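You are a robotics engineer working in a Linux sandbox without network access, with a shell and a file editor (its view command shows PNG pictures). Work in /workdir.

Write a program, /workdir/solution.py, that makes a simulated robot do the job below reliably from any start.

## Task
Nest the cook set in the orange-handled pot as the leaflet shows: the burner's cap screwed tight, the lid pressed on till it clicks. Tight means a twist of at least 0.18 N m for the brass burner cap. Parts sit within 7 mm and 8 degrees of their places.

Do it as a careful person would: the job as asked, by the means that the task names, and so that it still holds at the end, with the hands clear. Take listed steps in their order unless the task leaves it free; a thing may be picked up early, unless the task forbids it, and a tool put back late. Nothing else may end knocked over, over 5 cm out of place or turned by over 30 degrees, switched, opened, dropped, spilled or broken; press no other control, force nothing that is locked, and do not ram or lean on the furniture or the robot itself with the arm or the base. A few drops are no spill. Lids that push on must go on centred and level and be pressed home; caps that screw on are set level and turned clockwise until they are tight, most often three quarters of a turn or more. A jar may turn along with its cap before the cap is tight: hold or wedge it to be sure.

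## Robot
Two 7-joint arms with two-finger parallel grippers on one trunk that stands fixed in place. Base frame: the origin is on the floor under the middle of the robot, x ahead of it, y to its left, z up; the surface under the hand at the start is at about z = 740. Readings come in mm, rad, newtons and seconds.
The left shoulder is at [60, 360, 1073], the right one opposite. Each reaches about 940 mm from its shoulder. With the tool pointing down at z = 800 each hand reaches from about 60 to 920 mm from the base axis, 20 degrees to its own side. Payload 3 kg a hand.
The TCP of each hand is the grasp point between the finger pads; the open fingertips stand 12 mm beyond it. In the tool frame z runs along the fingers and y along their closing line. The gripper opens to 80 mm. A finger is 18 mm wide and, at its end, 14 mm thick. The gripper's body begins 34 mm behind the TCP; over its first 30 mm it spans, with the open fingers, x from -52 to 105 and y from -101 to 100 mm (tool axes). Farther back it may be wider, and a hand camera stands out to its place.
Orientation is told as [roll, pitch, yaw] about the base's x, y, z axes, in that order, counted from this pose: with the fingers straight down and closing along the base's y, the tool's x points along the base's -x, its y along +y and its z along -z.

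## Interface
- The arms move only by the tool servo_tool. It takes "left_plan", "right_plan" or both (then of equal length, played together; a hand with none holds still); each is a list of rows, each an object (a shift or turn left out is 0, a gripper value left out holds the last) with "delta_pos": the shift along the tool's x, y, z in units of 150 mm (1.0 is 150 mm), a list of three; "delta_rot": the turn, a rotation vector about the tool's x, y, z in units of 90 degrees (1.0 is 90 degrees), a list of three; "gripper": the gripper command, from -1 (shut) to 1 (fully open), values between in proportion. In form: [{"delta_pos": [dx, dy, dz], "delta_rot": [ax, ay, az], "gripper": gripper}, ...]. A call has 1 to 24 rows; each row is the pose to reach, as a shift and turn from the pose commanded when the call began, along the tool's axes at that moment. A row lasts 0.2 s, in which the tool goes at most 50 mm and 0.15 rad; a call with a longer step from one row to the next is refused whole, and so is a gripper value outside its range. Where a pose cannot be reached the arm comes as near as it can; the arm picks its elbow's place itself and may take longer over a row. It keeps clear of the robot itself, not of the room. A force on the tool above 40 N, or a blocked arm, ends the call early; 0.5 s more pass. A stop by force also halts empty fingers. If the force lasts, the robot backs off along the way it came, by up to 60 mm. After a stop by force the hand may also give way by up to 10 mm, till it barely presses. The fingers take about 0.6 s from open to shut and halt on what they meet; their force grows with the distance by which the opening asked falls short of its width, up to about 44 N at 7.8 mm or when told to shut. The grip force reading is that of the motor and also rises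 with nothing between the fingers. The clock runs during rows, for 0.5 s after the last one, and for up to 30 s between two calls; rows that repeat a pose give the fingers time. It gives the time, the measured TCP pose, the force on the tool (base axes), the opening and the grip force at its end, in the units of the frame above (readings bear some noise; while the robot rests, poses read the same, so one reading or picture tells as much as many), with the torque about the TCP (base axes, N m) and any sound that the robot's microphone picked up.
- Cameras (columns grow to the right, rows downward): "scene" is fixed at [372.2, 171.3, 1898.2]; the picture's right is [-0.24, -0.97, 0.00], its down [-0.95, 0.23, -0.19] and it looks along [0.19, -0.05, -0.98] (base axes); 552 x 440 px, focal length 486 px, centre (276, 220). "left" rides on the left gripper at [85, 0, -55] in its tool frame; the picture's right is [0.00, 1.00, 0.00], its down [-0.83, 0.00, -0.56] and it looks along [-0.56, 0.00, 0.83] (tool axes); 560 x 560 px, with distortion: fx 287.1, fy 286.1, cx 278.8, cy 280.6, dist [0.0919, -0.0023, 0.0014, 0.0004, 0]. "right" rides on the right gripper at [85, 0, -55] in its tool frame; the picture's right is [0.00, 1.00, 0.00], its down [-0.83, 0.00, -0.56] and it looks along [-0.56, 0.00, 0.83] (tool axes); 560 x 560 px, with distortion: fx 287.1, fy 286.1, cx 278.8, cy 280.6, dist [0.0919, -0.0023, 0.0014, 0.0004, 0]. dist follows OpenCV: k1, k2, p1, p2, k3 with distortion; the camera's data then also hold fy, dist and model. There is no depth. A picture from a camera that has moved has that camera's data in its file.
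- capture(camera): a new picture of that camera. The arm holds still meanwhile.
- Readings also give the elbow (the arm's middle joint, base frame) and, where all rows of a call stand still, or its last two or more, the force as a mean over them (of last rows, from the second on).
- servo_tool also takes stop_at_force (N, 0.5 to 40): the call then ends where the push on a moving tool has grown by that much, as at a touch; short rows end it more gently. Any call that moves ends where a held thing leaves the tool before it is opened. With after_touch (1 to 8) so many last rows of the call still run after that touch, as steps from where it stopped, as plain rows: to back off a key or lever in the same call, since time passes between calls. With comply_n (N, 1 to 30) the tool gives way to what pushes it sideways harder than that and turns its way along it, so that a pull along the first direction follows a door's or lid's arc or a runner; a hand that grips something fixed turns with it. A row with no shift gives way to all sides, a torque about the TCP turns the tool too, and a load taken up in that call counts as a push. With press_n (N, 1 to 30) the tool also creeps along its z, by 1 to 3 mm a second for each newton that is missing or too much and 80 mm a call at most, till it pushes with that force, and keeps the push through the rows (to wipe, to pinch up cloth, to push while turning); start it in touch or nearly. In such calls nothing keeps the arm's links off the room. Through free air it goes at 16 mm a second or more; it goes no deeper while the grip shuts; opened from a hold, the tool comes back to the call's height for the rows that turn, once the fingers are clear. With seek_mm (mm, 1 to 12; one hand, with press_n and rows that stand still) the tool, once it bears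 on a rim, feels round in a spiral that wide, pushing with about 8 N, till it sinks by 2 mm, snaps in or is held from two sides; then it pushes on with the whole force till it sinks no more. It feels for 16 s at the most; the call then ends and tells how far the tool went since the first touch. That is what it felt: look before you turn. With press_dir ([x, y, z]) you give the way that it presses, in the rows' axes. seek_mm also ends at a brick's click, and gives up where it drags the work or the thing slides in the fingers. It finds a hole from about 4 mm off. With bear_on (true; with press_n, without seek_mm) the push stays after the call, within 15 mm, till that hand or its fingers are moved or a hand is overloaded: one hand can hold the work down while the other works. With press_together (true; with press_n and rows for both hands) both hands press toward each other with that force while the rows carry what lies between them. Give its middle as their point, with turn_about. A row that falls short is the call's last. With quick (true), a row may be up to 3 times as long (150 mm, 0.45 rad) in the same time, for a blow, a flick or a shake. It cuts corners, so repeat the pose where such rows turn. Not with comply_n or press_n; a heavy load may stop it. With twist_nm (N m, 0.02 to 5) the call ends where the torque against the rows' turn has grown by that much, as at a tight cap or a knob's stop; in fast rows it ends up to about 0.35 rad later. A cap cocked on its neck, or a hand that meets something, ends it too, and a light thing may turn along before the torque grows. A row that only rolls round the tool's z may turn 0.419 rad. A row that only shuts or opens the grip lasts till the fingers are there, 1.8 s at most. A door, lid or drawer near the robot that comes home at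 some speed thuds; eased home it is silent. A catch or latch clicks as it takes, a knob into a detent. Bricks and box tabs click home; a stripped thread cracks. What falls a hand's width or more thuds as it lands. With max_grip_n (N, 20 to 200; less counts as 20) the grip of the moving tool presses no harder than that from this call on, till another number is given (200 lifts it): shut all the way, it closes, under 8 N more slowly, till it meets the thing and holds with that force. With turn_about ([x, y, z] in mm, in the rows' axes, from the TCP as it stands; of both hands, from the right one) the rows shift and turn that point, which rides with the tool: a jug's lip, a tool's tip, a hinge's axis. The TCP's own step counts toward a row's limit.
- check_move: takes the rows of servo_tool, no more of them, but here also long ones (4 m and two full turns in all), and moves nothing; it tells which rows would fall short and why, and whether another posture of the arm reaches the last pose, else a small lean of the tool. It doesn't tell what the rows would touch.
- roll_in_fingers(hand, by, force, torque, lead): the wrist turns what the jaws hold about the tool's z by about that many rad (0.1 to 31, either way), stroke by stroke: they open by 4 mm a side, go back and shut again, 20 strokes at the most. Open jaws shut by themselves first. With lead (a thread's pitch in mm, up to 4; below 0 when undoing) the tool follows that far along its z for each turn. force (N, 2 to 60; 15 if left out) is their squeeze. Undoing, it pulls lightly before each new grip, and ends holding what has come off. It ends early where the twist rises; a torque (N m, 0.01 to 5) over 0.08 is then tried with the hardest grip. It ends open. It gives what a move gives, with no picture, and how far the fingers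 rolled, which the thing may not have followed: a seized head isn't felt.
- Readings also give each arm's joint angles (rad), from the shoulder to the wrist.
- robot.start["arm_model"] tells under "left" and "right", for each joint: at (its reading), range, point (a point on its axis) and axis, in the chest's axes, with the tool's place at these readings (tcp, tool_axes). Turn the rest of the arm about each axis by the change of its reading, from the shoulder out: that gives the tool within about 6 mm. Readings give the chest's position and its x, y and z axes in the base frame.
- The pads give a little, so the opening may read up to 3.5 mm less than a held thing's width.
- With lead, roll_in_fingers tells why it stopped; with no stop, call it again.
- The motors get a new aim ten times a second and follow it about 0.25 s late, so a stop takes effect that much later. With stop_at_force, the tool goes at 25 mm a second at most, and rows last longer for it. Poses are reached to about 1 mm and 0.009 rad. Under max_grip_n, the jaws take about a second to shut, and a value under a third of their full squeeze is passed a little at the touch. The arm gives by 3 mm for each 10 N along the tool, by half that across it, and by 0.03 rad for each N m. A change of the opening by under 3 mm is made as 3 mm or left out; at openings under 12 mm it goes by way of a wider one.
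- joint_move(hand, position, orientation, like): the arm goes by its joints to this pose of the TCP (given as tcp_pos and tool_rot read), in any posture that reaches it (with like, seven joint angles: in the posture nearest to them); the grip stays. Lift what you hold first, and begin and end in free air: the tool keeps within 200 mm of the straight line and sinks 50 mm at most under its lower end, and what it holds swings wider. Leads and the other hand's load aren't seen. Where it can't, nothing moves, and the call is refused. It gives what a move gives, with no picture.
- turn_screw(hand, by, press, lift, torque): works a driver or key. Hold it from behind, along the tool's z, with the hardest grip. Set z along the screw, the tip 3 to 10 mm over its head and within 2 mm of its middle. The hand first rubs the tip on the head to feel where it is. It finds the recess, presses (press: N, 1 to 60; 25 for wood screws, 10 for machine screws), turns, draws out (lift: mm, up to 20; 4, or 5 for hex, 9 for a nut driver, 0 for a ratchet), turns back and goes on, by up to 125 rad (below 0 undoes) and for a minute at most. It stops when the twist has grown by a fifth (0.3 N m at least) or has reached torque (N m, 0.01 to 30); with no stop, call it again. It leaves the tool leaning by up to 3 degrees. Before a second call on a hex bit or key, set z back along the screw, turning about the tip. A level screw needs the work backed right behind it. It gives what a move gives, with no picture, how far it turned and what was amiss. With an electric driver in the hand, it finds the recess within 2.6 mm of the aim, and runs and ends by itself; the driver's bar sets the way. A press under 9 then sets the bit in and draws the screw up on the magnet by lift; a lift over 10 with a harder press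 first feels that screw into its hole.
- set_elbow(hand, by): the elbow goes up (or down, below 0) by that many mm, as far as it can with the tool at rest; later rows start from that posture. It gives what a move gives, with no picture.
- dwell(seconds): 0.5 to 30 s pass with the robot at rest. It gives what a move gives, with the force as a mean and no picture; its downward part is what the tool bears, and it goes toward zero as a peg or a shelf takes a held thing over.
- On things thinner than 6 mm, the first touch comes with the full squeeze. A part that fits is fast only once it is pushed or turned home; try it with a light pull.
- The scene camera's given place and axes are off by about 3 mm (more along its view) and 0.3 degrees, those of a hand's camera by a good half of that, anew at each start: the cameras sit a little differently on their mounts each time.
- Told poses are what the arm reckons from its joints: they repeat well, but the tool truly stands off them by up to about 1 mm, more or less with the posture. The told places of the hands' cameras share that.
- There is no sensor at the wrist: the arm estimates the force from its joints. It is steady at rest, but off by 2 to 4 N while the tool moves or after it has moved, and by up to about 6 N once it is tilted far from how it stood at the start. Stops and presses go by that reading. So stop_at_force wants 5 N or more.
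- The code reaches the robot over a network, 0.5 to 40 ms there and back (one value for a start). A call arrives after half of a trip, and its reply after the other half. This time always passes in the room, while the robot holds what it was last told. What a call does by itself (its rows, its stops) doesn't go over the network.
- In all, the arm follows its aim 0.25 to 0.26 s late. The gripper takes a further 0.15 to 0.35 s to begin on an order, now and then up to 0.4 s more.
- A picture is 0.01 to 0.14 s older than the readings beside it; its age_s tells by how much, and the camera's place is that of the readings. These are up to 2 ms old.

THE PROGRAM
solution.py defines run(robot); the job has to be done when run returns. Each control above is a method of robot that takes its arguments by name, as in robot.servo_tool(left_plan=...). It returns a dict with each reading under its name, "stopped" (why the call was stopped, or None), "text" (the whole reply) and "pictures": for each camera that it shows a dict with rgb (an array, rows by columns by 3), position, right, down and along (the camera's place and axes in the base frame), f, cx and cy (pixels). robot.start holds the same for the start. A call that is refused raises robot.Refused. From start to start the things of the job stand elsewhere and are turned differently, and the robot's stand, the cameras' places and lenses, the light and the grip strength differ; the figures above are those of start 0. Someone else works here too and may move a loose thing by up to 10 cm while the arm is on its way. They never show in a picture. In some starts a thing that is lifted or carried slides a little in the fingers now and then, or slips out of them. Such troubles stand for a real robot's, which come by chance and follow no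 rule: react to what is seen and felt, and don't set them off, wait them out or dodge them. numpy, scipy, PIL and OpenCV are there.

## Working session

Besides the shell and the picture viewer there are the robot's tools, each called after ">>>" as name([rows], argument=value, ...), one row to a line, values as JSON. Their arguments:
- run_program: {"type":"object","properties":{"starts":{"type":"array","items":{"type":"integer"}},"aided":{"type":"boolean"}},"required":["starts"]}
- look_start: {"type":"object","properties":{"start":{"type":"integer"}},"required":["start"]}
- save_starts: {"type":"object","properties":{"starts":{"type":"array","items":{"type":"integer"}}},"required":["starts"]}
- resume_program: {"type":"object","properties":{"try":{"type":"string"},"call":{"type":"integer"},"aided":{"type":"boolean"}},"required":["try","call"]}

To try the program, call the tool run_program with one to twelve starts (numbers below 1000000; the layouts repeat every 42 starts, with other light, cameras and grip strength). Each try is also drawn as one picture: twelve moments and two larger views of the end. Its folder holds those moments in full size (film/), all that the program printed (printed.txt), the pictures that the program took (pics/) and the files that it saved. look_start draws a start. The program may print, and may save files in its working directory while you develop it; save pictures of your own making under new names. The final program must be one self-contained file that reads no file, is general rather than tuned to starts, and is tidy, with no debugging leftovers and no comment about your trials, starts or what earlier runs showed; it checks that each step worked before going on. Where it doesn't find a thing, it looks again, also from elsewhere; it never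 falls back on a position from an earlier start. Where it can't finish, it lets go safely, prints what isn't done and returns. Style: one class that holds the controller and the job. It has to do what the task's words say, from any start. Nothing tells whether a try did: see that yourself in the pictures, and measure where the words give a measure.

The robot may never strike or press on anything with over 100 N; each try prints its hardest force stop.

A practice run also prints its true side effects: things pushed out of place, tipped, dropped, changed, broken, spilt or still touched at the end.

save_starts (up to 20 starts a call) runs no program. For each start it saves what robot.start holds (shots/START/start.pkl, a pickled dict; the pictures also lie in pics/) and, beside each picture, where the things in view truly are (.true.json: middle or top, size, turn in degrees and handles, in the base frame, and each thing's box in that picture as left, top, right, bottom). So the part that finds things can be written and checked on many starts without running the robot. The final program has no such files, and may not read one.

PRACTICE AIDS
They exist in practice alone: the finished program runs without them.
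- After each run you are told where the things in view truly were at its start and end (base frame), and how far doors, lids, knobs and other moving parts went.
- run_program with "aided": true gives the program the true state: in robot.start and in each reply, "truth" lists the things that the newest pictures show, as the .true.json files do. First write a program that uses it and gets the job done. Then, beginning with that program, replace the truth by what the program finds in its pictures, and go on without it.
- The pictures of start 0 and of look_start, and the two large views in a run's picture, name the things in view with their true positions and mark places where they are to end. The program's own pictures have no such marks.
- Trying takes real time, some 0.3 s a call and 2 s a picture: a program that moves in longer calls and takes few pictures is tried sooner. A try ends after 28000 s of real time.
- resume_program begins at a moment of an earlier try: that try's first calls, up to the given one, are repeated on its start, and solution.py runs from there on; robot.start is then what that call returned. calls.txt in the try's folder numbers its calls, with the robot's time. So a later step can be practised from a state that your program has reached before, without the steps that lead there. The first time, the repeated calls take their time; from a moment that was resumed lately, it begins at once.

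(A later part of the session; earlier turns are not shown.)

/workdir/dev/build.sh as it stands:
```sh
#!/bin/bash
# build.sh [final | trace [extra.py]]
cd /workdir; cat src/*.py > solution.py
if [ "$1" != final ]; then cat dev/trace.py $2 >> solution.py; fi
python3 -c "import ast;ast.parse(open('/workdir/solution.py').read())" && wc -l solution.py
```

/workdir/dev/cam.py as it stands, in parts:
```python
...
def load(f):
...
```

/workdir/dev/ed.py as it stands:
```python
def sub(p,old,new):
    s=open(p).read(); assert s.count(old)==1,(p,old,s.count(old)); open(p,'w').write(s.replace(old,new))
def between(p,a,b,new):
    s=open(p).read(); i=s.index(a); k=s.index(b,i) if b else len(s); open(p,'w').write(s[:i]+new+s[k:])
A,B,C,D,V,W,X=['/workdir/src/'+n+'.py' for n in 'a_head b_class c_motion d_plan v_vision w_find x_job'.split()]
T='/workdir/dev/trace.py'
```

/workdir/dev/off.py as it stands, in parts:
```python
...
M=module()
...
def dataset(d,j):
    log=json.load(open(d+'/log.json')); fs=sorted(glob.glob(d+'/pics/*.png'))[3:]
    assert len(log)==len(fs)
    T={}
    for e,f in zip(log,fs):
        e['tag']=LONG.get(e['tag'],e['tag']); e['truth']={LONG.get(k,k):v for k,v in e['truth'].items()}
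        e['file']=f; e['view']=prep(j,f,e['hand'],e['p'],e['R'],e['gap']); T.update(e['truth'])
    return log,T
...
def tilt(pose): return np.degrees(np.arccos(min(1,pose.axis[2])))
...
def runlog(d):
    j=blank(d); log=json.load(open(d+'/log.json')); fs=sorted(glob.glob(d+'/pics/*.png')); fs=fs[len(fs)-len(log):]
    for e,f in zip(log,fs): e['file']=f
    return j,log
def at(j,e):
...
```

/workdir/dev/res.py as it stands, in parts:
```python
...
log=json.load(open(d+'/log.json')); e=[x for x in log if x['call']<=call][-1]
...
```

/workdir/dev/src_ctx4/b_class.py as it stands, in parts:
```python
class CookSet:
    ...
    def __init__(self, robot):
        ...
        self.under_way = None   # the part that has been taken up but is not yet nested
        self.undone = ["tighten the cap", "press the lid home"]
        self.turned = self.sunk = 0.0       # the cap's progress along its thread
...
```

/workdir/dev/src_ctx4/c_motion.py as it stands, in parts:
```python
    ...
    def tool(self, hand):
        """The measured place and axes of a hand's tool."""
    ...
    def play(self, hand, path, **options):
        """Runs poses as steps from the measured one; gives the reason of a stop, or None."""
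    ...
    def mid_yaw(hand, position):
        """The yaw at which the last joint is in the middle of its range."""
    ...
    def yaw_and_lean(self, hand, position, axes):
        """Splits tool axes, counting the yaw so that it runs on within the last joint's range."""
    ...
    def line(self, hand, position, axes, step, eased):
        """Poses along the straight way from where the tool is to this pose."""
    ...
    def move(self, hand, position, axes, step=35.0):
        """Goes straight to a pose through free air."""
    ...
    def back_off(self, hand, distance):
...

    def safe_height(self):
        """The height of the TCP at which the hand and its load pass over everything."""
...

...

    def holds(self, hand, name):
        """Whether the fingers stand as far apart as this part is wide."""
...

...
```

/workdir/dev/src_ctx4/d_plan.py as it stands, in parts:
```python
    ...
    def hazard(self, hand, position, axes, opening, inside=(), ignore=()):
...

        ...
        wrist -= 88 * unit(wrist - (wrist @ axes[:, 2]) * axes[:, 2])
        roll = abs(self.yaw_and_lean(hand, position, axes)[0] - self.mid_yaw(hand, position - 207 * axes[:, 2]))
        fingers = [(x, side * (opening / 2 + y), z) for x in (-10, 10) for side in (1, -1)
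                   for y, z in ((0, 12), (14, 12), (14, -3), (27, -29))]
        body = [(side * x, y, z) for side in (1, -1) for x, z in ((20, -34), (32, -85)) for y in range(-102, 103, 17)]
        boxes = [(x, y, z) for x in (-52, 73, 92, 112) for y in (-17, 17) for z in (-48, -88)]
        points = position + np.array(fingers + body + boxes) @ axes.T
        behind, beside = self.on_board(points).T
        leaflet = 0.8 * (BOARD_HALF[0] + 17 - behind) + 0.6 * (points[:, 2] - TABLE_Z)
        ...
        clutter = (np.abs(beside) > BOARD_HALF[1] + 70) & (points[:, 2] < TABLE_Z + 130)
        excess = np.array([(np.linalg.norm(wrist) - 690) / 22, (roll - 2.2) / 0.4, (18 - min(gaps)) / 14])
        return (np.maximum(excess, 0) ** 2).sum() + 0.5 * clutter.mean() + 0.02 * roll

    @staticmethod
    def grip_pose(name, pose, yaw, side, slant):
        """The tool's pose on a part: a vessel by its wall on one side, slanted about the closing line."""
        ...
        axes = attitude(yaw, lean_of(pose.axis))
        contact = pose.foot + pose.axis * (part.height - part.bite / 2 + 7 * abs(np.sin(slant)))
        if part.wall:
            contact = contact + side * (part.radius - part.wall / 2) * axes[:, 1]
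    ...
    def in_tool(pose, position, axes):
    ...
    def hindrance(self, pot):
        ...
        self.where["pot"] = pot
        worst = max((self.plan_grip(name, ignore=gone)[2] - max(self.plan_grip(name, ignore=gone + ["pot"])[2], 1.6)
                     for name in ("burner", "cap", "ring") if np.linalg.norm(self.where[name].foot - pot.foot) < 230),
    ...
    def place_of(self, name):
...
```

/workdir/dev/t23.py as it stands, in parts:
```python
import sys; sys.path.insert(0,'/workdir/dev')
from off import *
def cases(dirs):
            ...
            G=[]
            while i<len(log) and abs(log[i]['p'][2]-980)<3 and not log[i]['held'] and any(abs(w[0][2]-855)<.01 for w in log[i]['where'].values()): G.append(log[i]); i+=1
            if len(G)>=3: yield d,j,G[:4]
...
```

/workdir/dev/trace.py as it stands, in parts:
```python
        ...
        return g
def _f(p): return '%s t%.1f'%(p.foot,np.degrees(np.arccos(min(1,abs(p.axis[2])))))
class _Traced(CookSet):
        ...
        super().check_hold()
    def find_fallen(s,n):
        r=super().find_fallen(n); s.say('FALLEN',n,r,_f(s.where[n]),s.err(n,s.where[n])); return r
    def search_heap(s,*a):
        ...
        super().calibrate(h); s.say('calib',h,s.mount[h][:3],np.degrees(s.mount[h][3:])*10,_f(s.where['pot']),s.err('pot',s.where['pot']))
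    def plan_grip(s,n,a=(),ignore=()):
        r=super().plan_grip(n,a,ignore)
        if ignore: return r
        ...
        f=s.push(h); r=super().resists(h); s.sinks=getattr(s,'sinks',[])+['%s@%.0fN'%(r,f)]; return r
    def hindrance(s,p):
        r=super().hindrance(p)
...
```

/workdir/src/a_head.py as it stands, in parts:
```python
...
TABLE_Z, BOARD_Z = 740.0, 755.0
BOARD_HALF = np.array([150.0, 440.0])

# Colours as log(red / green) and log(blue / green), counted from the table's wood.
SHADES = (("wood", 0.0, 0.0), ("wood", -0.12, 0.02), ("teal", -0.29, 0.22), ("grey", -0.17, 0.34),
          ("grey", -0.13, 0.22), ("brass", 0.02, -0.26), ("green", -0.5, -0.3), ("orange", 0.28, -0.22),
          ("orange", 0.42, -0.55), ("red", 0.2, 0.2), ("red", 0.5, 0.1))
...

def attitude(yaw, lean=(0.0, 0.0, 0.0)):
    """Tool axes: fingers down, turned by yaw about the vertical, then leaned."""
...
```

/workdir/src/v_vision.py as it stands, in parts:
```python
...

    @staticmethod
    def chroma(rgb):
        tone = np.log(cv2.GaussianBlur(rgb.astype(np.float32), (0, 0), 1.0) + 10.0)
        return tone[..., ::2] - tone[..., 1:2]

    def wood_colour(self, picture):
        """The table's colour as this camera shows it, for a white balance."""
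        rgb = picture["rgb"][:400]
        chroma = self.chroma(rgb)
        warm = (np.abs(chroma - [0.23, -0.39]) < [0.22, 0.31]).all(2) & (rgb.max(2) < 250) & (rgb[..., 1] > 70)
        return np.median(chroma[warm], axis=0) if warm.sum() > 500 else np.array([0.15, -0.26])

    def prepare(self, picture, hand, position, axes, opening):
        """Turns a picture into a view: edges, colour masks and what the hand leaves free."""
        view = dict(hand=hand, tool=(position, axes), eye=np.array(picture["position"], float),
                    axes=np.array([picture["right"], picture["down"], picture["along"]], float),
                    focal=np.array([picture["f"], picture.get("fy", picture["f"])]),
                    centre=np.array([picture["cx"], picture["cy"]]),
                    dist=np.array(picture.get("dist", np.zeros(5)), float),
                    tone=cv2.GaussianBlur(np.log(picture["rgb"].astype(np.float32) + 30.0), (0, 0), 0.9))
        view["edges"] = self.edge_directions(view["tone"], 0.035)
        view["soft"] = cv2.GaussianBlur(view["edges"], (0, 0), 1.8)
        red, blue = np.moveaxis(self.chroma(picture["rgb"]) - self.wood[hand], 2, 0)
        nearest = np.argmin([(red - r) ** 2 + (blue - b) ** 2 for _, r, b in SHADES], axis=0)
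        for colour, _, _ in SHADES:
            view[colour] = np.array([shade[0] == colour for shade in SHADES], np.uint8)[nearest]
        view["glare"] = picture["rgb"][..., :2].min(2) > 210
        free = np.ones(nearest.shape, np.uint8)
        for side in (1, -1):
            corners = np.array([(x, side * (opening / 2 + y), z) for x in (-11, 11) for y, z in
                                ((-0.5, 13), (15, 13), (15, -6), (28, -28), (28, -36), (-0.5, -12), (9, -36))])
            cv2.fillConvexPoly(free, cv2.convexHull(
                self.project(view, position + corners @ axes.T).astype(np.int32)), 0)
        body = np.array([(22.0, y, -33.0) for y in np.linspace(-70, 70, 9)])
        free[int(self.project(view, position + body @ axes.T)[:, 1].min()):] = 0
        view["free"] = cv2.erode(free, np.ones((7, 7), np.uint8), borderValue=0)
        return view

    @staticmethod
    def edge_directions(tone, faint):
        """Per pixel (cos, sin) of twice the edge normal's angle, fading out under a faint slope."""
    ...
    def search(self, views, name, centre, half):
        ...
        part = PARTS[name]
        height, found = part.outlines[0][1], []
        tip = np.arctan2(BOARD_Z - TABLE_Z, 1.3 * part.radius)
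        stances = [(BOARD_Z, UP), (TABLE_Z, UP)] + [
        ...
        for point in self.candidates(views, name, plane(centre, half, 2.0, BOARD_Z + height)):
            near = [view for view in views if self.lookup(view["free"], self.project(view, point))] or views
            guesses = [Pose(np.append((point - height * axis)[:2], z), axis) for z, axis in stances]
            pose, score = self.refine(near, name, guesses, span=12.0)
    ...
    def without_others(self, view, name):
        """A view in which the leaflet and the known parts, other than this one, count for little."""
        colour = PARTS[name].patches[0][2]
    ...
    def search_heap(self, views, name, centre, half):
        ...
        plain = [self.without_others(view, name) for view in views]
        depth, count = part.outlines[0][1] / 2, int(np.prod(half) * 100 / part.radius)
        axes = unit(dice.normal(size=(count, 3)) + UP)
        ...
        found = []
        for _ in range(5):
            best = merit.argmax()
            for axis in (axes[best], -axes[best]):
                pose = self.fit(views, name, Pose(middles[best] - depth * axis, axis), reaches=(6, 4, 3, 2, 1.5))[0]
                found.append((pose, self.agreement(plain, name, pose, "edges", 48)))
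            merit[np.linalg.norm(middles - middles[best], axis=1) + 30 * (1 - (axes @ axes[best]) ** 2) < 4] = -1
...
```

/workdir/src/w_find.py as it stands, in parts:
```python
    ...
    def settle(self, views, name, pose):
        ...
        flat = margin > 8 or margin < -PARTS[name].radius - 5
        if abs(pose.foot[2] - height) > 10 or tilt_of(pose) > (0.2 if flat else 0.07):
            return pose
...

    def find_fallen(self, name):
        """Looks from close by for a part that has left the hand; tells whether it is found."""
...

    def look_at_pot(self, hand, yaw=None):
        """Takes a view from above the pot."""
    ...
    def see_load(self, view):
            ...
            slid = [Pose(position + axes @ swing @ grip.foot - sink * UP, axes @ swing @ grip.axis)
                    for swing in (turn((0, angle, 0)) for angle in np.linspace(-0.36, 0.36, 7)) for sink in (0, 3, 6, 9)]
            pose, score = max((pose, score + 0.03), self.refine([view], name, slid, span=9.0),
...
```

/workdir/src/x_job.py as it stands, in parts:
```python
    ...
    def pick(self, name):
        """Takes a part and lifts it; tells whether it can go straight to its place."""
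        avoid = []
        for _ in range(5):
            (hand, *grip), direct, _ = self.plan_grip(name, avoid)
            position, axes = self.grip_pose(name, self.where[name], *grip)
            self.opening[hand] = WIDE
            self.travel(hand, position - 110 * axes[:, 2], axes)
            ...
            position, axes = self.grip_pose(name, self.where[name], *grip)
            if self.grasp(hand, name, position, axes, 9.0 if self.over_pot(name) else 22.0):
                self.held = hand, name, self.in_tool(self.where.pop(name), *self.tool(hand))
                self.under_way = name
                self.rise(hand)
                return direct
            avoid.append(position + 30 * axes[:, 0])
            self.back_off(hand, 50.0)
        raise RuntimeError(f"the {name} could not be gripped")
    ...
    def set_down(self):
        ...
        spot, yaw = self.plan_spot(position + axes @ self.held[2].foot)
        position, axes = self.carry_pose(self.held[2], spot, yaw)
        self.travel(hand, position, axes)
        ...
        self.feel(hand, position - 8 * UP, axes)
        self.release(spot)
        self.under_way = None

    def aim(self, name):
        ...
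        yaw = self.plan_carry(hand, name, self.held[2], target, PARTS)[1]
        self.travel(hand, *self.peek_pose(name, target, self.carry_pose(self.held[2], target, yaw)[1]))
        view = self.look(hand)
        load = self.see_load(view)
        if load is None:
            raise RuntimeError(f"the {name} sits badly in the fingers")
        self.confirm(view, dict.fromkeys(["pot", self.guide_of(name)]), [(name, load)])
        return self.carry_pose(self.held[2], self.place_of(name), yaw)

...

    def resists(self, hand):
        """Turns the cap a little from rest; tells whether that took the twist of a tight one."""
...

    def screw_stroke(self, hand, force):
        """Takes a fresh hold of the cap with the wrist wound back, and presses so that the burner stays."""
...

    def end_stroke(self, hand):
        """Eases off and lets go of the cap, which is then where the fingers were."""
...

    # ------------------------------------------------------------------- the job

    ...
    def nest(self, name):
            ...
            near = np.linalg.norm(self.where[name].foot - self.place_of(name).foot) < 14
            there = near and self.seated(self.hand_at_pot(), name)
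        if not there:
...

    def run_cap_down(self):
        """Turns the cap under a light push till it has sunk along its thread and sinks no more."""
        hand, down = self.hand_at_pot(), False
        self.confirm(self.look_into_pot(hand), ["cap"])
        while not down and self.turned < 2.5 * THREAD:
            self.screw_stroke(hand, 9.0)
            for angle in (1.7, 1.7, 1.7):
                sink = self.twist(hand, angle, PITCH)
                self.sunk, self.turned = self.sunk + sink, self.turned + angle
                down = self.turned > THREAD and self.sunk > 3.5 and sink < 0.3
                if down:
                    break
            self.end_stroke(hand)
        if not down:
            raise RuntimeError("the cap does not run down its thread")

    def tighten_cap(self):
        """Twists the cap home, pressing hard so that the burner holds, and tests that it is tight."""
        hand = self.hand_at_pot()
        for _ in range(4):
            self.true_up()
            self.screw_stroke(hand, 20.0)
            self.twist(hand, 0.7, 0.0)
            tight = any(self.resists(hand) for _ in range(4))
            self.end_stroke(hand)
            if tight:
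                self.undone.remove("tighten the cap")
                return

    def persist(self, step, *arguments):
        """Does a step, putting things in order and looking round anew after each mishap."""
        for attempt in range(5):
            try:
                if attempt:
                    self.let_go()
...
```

```bash
cd /workdir; python3 - <<'E'
import sys; sys.path.insert(0,'dev')
from ed import *
sub(A,"""def attitude(yaw""",'''def extent(name, pose):
    """The heights of a part's lowest and highest point."""
    part = PARTS[name]
    ends, bulge = pose.foot[2] + np.array([0.0, part.height * pose.axis[2]]), part.radius * np.hypot(*pose.axis[:2])
    return ends.min() - bulge, ends.max() + bulge


def attitude(yaw''')
sub(A,"""BOARD_HALF = np.array([150.0, 440.0])
""","""BOARD_HALF = np.array([150.0, 440.0])
# Points on the gripper's body, on its camera and on the wrist, in the tool's frame.
HAND = np.array([(side * x, y, z) for side in (1, -1) for x, z in ((20, -34), (32, -85)) for y in range(-102, 103, 17)]
                + list(product((-52, 73, 92, 112), (-17, 17), (-48, -88))) + list(product((-45, 45), (-45, 45), [-230])))
""")
sub(B,"""        self.undone =""","""        self.tried = []         # where the hand was at the grips that came to nothing
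        self.undone =""")
between(C,"    def safe_height","    def holds",'''    def safe_height(self, *attitudes):
        """The height of the TCP at which the hand and its load, turned in any of these ways, pass over everything."""
        highest = max([BOARD_Z + PARTS["pot"].height + 15] + [extent(*item)[1] for item in self.where.items()])
        lowest = [-TIP - 4] + [(HAND @ axes[2]).min() for axes in attitudes]
        if self.held:
            _, name, grip = self.held
            lowest += [extent(name, Pose(axes @ grip.foot, axes @ grip.axis))[0] for axes in attitudes]
        return highest + 12 - min(lowest)

    def rise(self, hand, *attitudes):
        """Goes straight up to where the hand can move about and turn in these ways; gives that height."""
        position, axes = self.tool(hand)
        height = self.safe_height(axes, *attitudes)
        if position[2] < height - 2:
            self.move(hand, np.append(position[:2], height), axes, 20.0)
        return height

    def park(self, hand):
        if np.linalg.norm(self.tool(hand)[0] - PARK[hand]) > 10:
            self.rise(hand)
            self.move(hand, PARK[hand], attitude(0.0))

    def travel(self, hand, position, axes):
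        """Clears the other hand away and goes over everything to this pose, or to right above it."""
        self.park("right" if hand == "left" else "left")
        height = self.rise(hand, *(turned for _, turned in self.line(hand, position, axes, 100.0, False)))
        self.move(hand, np.append(position[:2], max(position[2], height)), axes)

''')
sub(D,"""        body = [(side * x, y, z) for side in (1, -1) for x, z in ((20, -34), (32, -85)) for y in range(-102, 103, 17)]
        boxes = [(x, y, z) for x in (-52, 73, 92, 112) for y in (-17, 17) for z in (-48, -88)]
        points = position + np.array(fingers + body + boxes) @ axes.T
""","""        points = position + np.vstack([fingers, HAND]) @ axes.T
""")
sub(D,"""        roll = abs(self.yaw_and_lean(hand, position, axes)[0] - self.mid_yaw(hand, position - 207 * axes[:, 2]))
""","""        yaw, lean = self.yaw_and_lean(hand, position, axes)
        roll = abs(yaw - self.mid_yaw(hand, position - 207 * axes[:, 2]))
""")
sub(D,"""        excess = np.array([(np.linalg.norm(wrist) - 690) / 22, (roll - 2.2) / 0.4, (18 - min(gaps)) / 14])
""","""        excess = np.array([(np.linalg.norm(wrist) - 690) / 22, (roll - 2.2) / 0.4,
                           (np.linalg.norm(lean) - 0.7) / 0.5, (18 - min(gaps)) / 14])
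""")
sub(D,"""        contact = pose.foot + pose.axis * (part.height - part.bite / 2 + 7 * abs(np.sin(slant)))
""","""        contact = pose.foot + pose.axis * (part.height - part.bite * (1 - np.cos(slant) / 2) + 9 * abs(np.sin(slant)))
""")
between(D,"    @staticmethod\n    def carry_pose","    def hindrance",'''    @staticmethod
    def carry_pose(name, grip, target, yaw):
        """The tool's pose that brings a held part to the target.

        A part that sits very askew in the fingers is only tipped so far that it will fall onto its foot.
        """
        swing = lean_of(-grip.axis)
        axes = attitude(yaw, lean_of(target.axis)) @ turn(-swing / max(np.linalg.norm(swing) / 0.8, 1.0))
        tipped = np.linalg.norm(np.cross(axes @ grip.axis, target.axis))
        return target.foot + PARTS[name].radius * tipped * UP - axes @ grip.foot, axes

    def peek_pose(self, name, target, axes):
        """From here the camera sees the target past the part that the hand holds."""
        height = self.safe_height(axes) + (55 if name == "lid" else 0)
        return np.append((target.foot - 38 * axes[:, 0])[:2], height), axes

    def plan_carry(self, hand, name, grip, target, inside=(), ignore=()):
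        """The least hazard of bringing a held part to the target, and the yaw that has it."""
        now = self.yaw_and_lean(hand, *self.tool(hand))[0]
        options = []
        for yaw in self.mid_yaw(hand, target.foot) + np.linspace(-2.4, 2.4, 17):
            position, axes = self.carry_pose(name, grip, target, yaw)
            poses = [(position, axes)] + ([self.peek_pose(name, target, axes)] if inside else [])
            hazard = max(self.hazard(hand, *pose, PARTS[name].width + 10, inside, ignore) for pose in poses)
            options.append((hazard + 0.02 * abs(yaw - now), yaw))
        return min(options)

    def clearance(self, name):
        """By how much the fingers open wider than the part as they come to take it."""
        return 7.0 if self.over_pot(name) and not PARTS[name].wall else 12.0 if self.over_pot(name) else 22.0

    def plan_grip(self, name, ignore=()):
        """The best (hand, yaw, side, slant) to take a part with, whether it can go straight to its place, the cost."""
        part, pose, best = PARTS[name], self.where[name], (None, False, np.inf)
        seat = Pose(self.where["pot"].foot + part.seat * UP, UP)
        steps = 5 if tilt_of(pose) < 0.3 else 6 if part.wall else 10
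        slants = sorted(np.arange(-steps, steps + 1) * 0.15, key=abs)
        for slant, hand, side in product(slants, SIDE, (1, -1) if part.wall else (1,)):
            if slant and best[2] < 1.0 + abs(slant):
                break
            grip = self.in_tool(pose, *self.grip_pose(name, pose, 0.0, side, slant))
            onward = 1.0 if slant else 0.0 if name == "pot" else self.plan_carry(hand, name, grip, seat, PARTS, ignore)[0]
            direct = onward < 1
            if not direct:
                spot = Pose(np.array([580.0, 200.0 * SIDE[hand], BOARD_Z]), UP)
                onward = 1.0 + abs(slant) + self.plan_carry(hand, name, grip, spot, (), PARTS)[0]
            for yaw in self.mid_yaw(hand, pose.foot) + np.linspace(-2.5, 2.5, 34):
                position, axes = self.grip_pose(name, pose, yaw, side, slant)
                cost = onward + 0.0005 * np.linalg.norm(position - SHOULDER[hand])
                cost += 2 * sum(np.linalg.norm(position + 30 * axes[:, 0] - tried) < 25 for tried in self.tried)
                if cost < best[2]:
                    cost += 2 * max(self.hazard(hand, position, axes, part.width + self.clearance(name), [name], ignore),
                                    self.hazard(hand, position - 110 * axes[:, 2], axes, WIDE, [name], ignore))
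                if cost < best[2]:
                    best = (hand, yaw, side, slant), direct, cost
        return best

''')
sub(D,"self.plan_grip(name, ignore=gone)[2] - max(self.plan_grip(name, ignore=gone + [\"pot\"])[2], 1.6)","self.plan_grip(name, gone)[2] - max(self.plan_grip(name, gone + [\"pot\"])[2], 1.6)")
sub(V,"""            near = [view for view in views if self.lookup(view["free"], self.project(view, point))] or views
""","""            if name != "pot" and "pot" in self.where and np.linalg.norm((point - self.where["pot"].foot)[:2]) < 60:
                continue
            near = [view for view in views if self.lookup(view["free"], self.project(view, point))] or views
""")
sub(V,"""        height, found = part.outlines[0][1], []
        tip =""","""        height, found = part.outlines[0][1], [(None, 0.0)]
        tip =""")
sub(V,'''"""A view in which the leaflet and the known parts, other than this one, count for little."""''','''"""A view in which the known parts, other than this one, count for little."""''')
sub(W,"abs(pose.foot[2] - height) > 10","abs(pose.foot[2] - height) > 7.5")
between(W,"    def find_fallen","    def look_at_pot",'''    def find_fallen(self, name, centre):
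        """Looks round a point from close by for a part that may lie anyhow; tells whether it is found."""
        hand = min(SIDE, key=lambda hand: np.linalg.norm(centre - SHOULDER[hand]))
        outward = (centre - SHOULDER[hand]) * [1, 1, 0]
        above = np.append((centre - unit(outward) * max(np.linalg.norm(outward) - 700, 0))[:2], BOARD_Z + 235)
        views = []
        for yaw in self.mid_yaw(hand, above) + np.array([-2.2, -0.75, 0.75, 2.2]):
            self.travel(hand, above, attitude(yaw))
            views.append(self.look(hand))
        pot, score = self.refine(views, "pot", [self.where["pot"]], span=16.0)
        if name != "pot" and score > SEEN:
            self.note("pot", self.settle(views, "pot", pot))
        pose, score = self.search_heap(views, name, centre, (170, 170))
        if score > STILL_THERE:
            self.note(name, self.settle(views, name, pose))
        return score > STILL_THERE

    def survey(self):
        """Finds the board, the pot and every loose part, from new places while any is missing."""
        missing = [name for name in PARTS if name not in self.nested[1:]]
        if self.under_way in missing and self.find_fallen(self.under_way, self.where[self.under_way].foot):
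            if self.over_pot(self.under_way):
                return
            missing.remove(self.under_way)
        for height, far, wide, yaw in ((1090, 670, 400, 0.0), (1010, 730, 480, 0.4), (1150, 600, 300, -0.4)):
            views = []
            for hand, side in SIDE.items():
                for x, y in ((far - 170, wide), (far, wide), (far, 110), (far - 170, 110)):
                    self.travel(hand, np.array([x, y * side, height]), attitude(yaw * side, (0.0, 0.2, 0.0)))
                    views.append(self.look(hand))
            self.board = self.board or self.find_board(views)
            for name in list(missing) if self.board else []:
                pose, score = self.search(views, name, (660, 0), (360, 660))
                if score > SEEN:
                    self.note(name, self.settle(views, name, pose))
                    missing.remove(name)
            for name in [name for name in missing if name in self.where]:
                guess = self.search_heap(views, name, np.array([660, 0]), (330, 600))[0]
                if any(self.find_fallen(name, pose.foot) for pose in (guess, self.where[name])):
                    missing.remove(name)
            if not missing:
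                return
        raise RuntimeError("nowhere to be seen: " + ", ".join(missing))

    def locate(self, views, name):
        """Finds a loose part or the pot anew near its last pose; gives how far it was off."""
        before = self.where[name]
        pose, score = self.refine(views, name, [before], span=10.0)
        if score < SEEN + 0.15 and tilt_of(before) < 0.3 and not self.over_pot(name):
            pose, score = max((pose, score), self.search(views, name, before.foot[:2], (170, 170)),
                              key=lambda found: found[1])
        if score < SEEN:
            raise RuntimeError(f"the {name} is not where it was")
        self.note(name, self.settle(views, name, pose))
        return np.linalg.norm(self.where[name].foot - before.foot)

''')
sub(W,"for angle in np.linspace(-0.36, 0.36, 7)) for sink in (0, 3, 6, 9)]","for angle in np.linspace(-0.96, 0.96, 17)) for sink in (0, 4, 8)]")
sub(X,"""        avoid = []
        for _ in range(5):
            (hand, *grip), direct, _ = self.plan_grip(name, avoid)
            position, axes = self.grip_pose(name, self.where[name], *grip)
""","""        for _ in range(5):
            (hand, *grip), direct, _ = self.plan_grip(name)
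            position, axes = self.grip_pose(name, self.where[name], *grip)
            self.tried.append(position + 30 * axes[:, 0])
""")
sub(X,"9.0 if self.over_pot(name) else 22.0):","self.clearance(name)):")
sub(X,"""                self.under_way = name
                self.rise(hand)
                return direct
            avoid.append(position + 30 * axes[:, 0])
""","""                self.under_way, self.tried = name, []
                self.rise(hand)
                return direct
""")
sub(X,"position, axes = self.carry_pose(self.held[2], spot, yaw)","position, axes = self.carry_pose(name, self.held[2], spot, yaw)")
sub(X,"""        self.release(spot)
        self.under_way = None
""","""        self.release(spot)
""")
sub(X,"self.carry_pose(self.held[2], target, yaw)[1]","self.carry_pose(name, self.held[2], target, yaw)[1]")
sub(X,"        if load is None:\n","        if load is None or -self.held[2].axis[2] < np.cos(0.35):\n")
sub(X,"self.carry_pose(self.held[2], self.place_of(name), yaw)","self.carry_pose(name, self.held[2], self.place_of(name), yaw)")
sub(X,"""            there = near and self""","""            there = near and name not in ("cap", "ring") and self""")
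between(X,"    def screw_stroke","    # ------------------------------------------------------------------- the job",'''    def screw_stroke(self, hand):
        """Turns the cap as far as the wrist goes, pressing a little so that the burner stays; tells whether it is down."""
        pot = self.where["pot"]
        self.grasp_in_pot(hand, "cap", self.mid_yaw(hand, pot.foot) + 2.55)
        self.press(hand, 9.0)
        for angle in (1.7, 1.7, 1.7):
            sink = self.twist(hand, angle, PITCH)
            self.sunk, self.turned = self.sunk + sink, self.turned + angle
            down = self.turned > THREAD and self.sunk > 3.5 and sink < 0.3
            if down:
                break
        self.press(hand, 0.0)
        height = PARTS["cap"].seat - min(self.sunk, THREAD * PITCH / (2 * np.pi))
        position = self.tool(hand)[0]
        self.where["cap"] = Pose(position + (height - (position - pot.foot) @ pot.axis) * pot.axis, pot.axis)
        self.loosen(hand)
        self.back_off(hand, 22.0)
        return down

''')
between(X,"    def run_cap_down","    def persist",'''    def run_cap_down(self):
        """Turns the cap till it has sunk along its thread and sinks no more."""
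        hand = self.hand_at_pot()
        self.confirm(self.look_into_pot(hand), ["cap"])
        while not self.screw_stroke(hand):
            if self.turned > 2.5 * THREAD:
                raise RuntimeError("the cap does not run down its thread")

    def tighten_cap(self):
        """Twists the cap home with the fingertips pressed on its top, which also holds the burner, and tests it."""
        hand = self.hand_at_pot()
        self.true_up()
        cap = self.where["cap"]
        axes = attitude(self.mid_yaw(hand, cap.foot) + 1.8, lean_of(cap.axis))
        top = cap.foot + (PARTS["cap"].height + TIP) * cap.axis
        self.opening[hand] = 32.0
        self.travel(hand, top, axes)
        self.move(hand, top + 10 * cap.axis, axes, 15.0)
        if not self.feel(hand, top - 8 * cap.axis, axes, 1.5):
            raise RuntimeError("the cap is not under the fingers")
        if (self.tool(hand)[0] - top) @ cap.axis > 2.5:
            self.back_off(hand, 22.0)
            self.screw_stroke(hand)
            raise RuntimeError("the cap was not yet down")
        self.press(hand, 28.0)
        self.twist(hand, 0.55, 0.0)
        tight = any(self.resists(hand) for _ in range(4))
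        self.press(hand, 0.0)
        self.back_off(hand, 22.0)
        if not tight:
            raise RuntimeError("the cap does not feel tight")
        self.undone.remove("tighten the cap")

''')
sub(T,"""    def plan_grip(s,n,a=(),ignore=()):
        r=super().plan_grip(n,a,ignore)""","""    def plan_grip(s,n,ignore=()):
        r=super().plan_grip(n,ignore)""")
sub(T,"""    def find_fallen(s,n):
        r=super().find_fallen(n);""","""    def find_fallen(s,n,c):
        r=super().find_fallen(n,c);""")
between(T,"    def end_stroke","    def resists","""    def screw_stroke(s,h):
        r=super().screw_stroke(h); s.say('  stroke',getattr(s,'sinks',''),s.where['cap'].foot); s.sinks=[]; return r
    def tighten_cap(s):
        try: super().tighten_cap()
        finally: s.say('  tighten',getattr(s,'sinks','')); s.sinks=[]
    def feel(s,h,p,a,step=2.0):
        r=super().feel(h,p,a,step)
        if r and not s.held: s.say('  touch at',s.tool(h)[0]-p)
        return r
""")
sub(T,"np.degrees(np.arccos(min(1,abs(p.axis[2]))))","np.degrees(np.arccos(np.clip(p.axis[2],-1,1))) if s_up(p) else np.degrees(np.arccos(np.clip(-p.axis[2],-1,1)))")
sub(T,"def _f(p):","def s_up(p): return p.foot[2]>500\ndef _f(p):")
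E
grep -n "under_way\|safe_height\|carry_pose" src/*.py | cut -c1-170
```

```text
src/b_class.py:13:        self.under_way = None   # the part that has been taken up but is not yet nested
src/c_motion.py:95:    def safe_height(self, *attitudes):
src/c_motion.py:107:        height = self.safe_height(axes, *attitudes)
src/d_plan.py:56:    def carry_pose(name, grip, target, yaw):
src/d_plan.py:68:        height = self.safe_height(axes) + (55 if name == "lid" else 0)
src/d_plan.py:76:            position, axes = self.carry_pose(name, grip, target, yaw)
src/w_find.py:51:        if self.under_way in missing and self.find_fallen(self.under_way, self.where[self.under_way].foot):
src/w_find.py:52:            if self.over_pot(self.under_way):
src/w_find.py:54:            missing.remove(self.under_way)
src/x_job.py:40:                self.under_way, self.tried = name, []
src/x_job.py:60:        position, axes = self.carry_pose(name, self.held[2], spot, yaw)
src/x_job.py:71:        self.travel(hand, *self.peek_pose(name, target, self.carry_pose(name, self.held[2], target, yaw)[1]))
src/x_job.py:77:        return self.carry_pose(name, self.held[2], self.place_of(name), yaw)
```

```bash
cd /workdir; python3 - <<'E'
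import sys; sys.path.insert(0,'dev')
from ed import *
sub(V,"int(np.prod(half) * 100 / part.radius)","int(min(np.prod(half) * 100 / part.radius, 150000))")
sub(X,"for _ in range(4))\n        self.press","for _ in range(6))\n        self.press")
E
cat > dev/drop.py <<'E'

class _Drop(_Traced):
    dropped=set(); rng=None
    def aim(s,n):
        if s.rng is None:
            s.rng=np.random.default_rng(int(abs(s.robot.start['left_tcp_pos'][0])*1000+abs(s.where['pot'].foot[1])*77)); s.first=s.rng.integers(1,7)
        if n not in s.dropped and len(s.nested)>=s.first:
            s.dropped.add(n); h=s.held[0]; t=s.place_of(n)
            yaw=s.plan_carry(h,n,s.held[2],t,PARTS)[1]
            p,a=s.peek_pose(n,t,s.carry_pose(n,s.held[2],t,yaw)[1])
            path=s.line(h,p,a,35.0,True); k=int(s.rng.uniform(0.45,1.0)*len(path))
            s.play(h,path[:k]); s.opening[h]=min(WIDE,PARTS[n].width+9); s.play(h,(path[k:]+[path[-1]]*3)[:3])
            s.robot.capture(camera='scene'); s.robot.capture(camera=h); s.log.append(None); s.log.append(None); T=s.robot.truth
            print('Trouble: DROP',n,'%.2f'%(k/len(path)),'rel pot',T[n][0]-[*T['pot'][0][:2],0],'tilt',T[n][1],'call',s.robot.n)
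            s.check_hold()
        return super().aim(n)
_Traced=_Drop
E
python3 - <<'E'
import sys; sys.path.insert(0,'/workdir/dev')
from ed import *
sub('/workdir/dev/off.py',"""    for e,f in zip(log,fs): e['file']=f
    return j,log""","""    for e,f in zip(log,fs):
        if e: e['file']=f
    return j,[e for e in log if e]""")
sub('/workdir/dev/res.py',"log=json.load(open(d+'/log.json'));","log=[x for x in json.load(open(d+'/log.json')) if x];")
sub('/workdir/dev/t23.py',"abs(log[i]['p'][2]-980)<3","abs(log[i]['p'][2]-985)<8")
E
cat > dev/t24.py <<'E'
import sys; sys.path.insert(0,'/workdir/dev')
from t23 import *
for d,j,G in cases([x for a in sys.argv[1:] for x in sorted(glob.glob('/workdir/runs/'+a))]):
    views=[at(j,e) for e in G]; e=G[-1]
    n=[k for k,w in e['where'].items() if abs(w[0][2]-855)<.01][0]
    p,sc=j.search_heap(views,n,j.where[n].foot,(170,170)); j.where[n]=p
    j.held=None; j.tried=[]; j.state={h+'_tcp_pos':M.PARK[h] for h in M.SIDE}; j.state.update({h+'_tool_rot':[0,0,0] for h in M.SIDE})
    t0=time.process_time(); r=j.plan_grip(n); pos,ax=j.grip_pose(n,p,*r[0][1:])
    print(d[-10:],n,'tilt %.0f'%tilt(p),p.axis,r,pos,'toolz',ax[:,2],'%.1fs'%(time.process_time()-t0))
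    j.held=(r[0][0],n,j.in_tool(j.where.pop(n),pos,ax)); print('   spot',j.plan_spot(p.foot))
E
python3 dev/t24.py '027_*'
```

```text
027_start2 inner pot tilt 56 [0.11 0.83 0.55] (('left', np.float64(-0.7154430857461365), -1, np.float64(0.0)), np.True_, np.float64(0.9845225548854766)) [588.08 214.29 892.79] toolz [-0.11 -0.83 -0.55] 0.1s
   spot (Pose(foot=array([646., 252., 755.]), axis=array([0., 0., 1.])), np.float64(-0.967653339749076))
027_start4 inner pot tilt 1 [-0.01  0.02  1.  ] (('left', np.float64(-1.3314531675854107), -1, np.float64(0.0)), np.True_, np.float64(1.2691465722989934)) [552.12  62.35 905.77] toolz [ 0.01 -0.02 -1.  ] 0.2s
   spot (Pose(foot=array([670., 180., 755.]), axis=array([0., 0., 1.])), np.float64(0.12766308367178203))
027_start5 inner pot tilt 87 [ 0.92 -0.39  0.05] (('right', np.float64(0.09590714861615046), -1, np.float64(-0.8999999999999999)), False, np.float64(4.988569094395759)) [ 731.82 -144.81  796.8 ] toolz [-0.39  0.58 -0.72] 1.3s
   spot (Pose(foot=array([718., -84., 755.]), axis=array([0., 0., 1.])), np.float64(0.8825609905950551))
027_start7 inner pot tilt 56 [0.7  0.44 0.56] (('left', np.float64(-0.002614672735352652), 1, np.float64(-0.44999999999999996)), False, np.float64(1.854421101283994)) [698.22 228.93 822.25] toolz [-0.33 -0.48 -0.81] 0.7s
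   spot (Pose(foot=array([638., 252., 755.]), axis=array([0., 0., 1.])), np.float64(-0.6701192852261799))
```

```bash
cd /workdir; dev/build.sh trace dev/drop.py
```

```text
1412 solution.py
```

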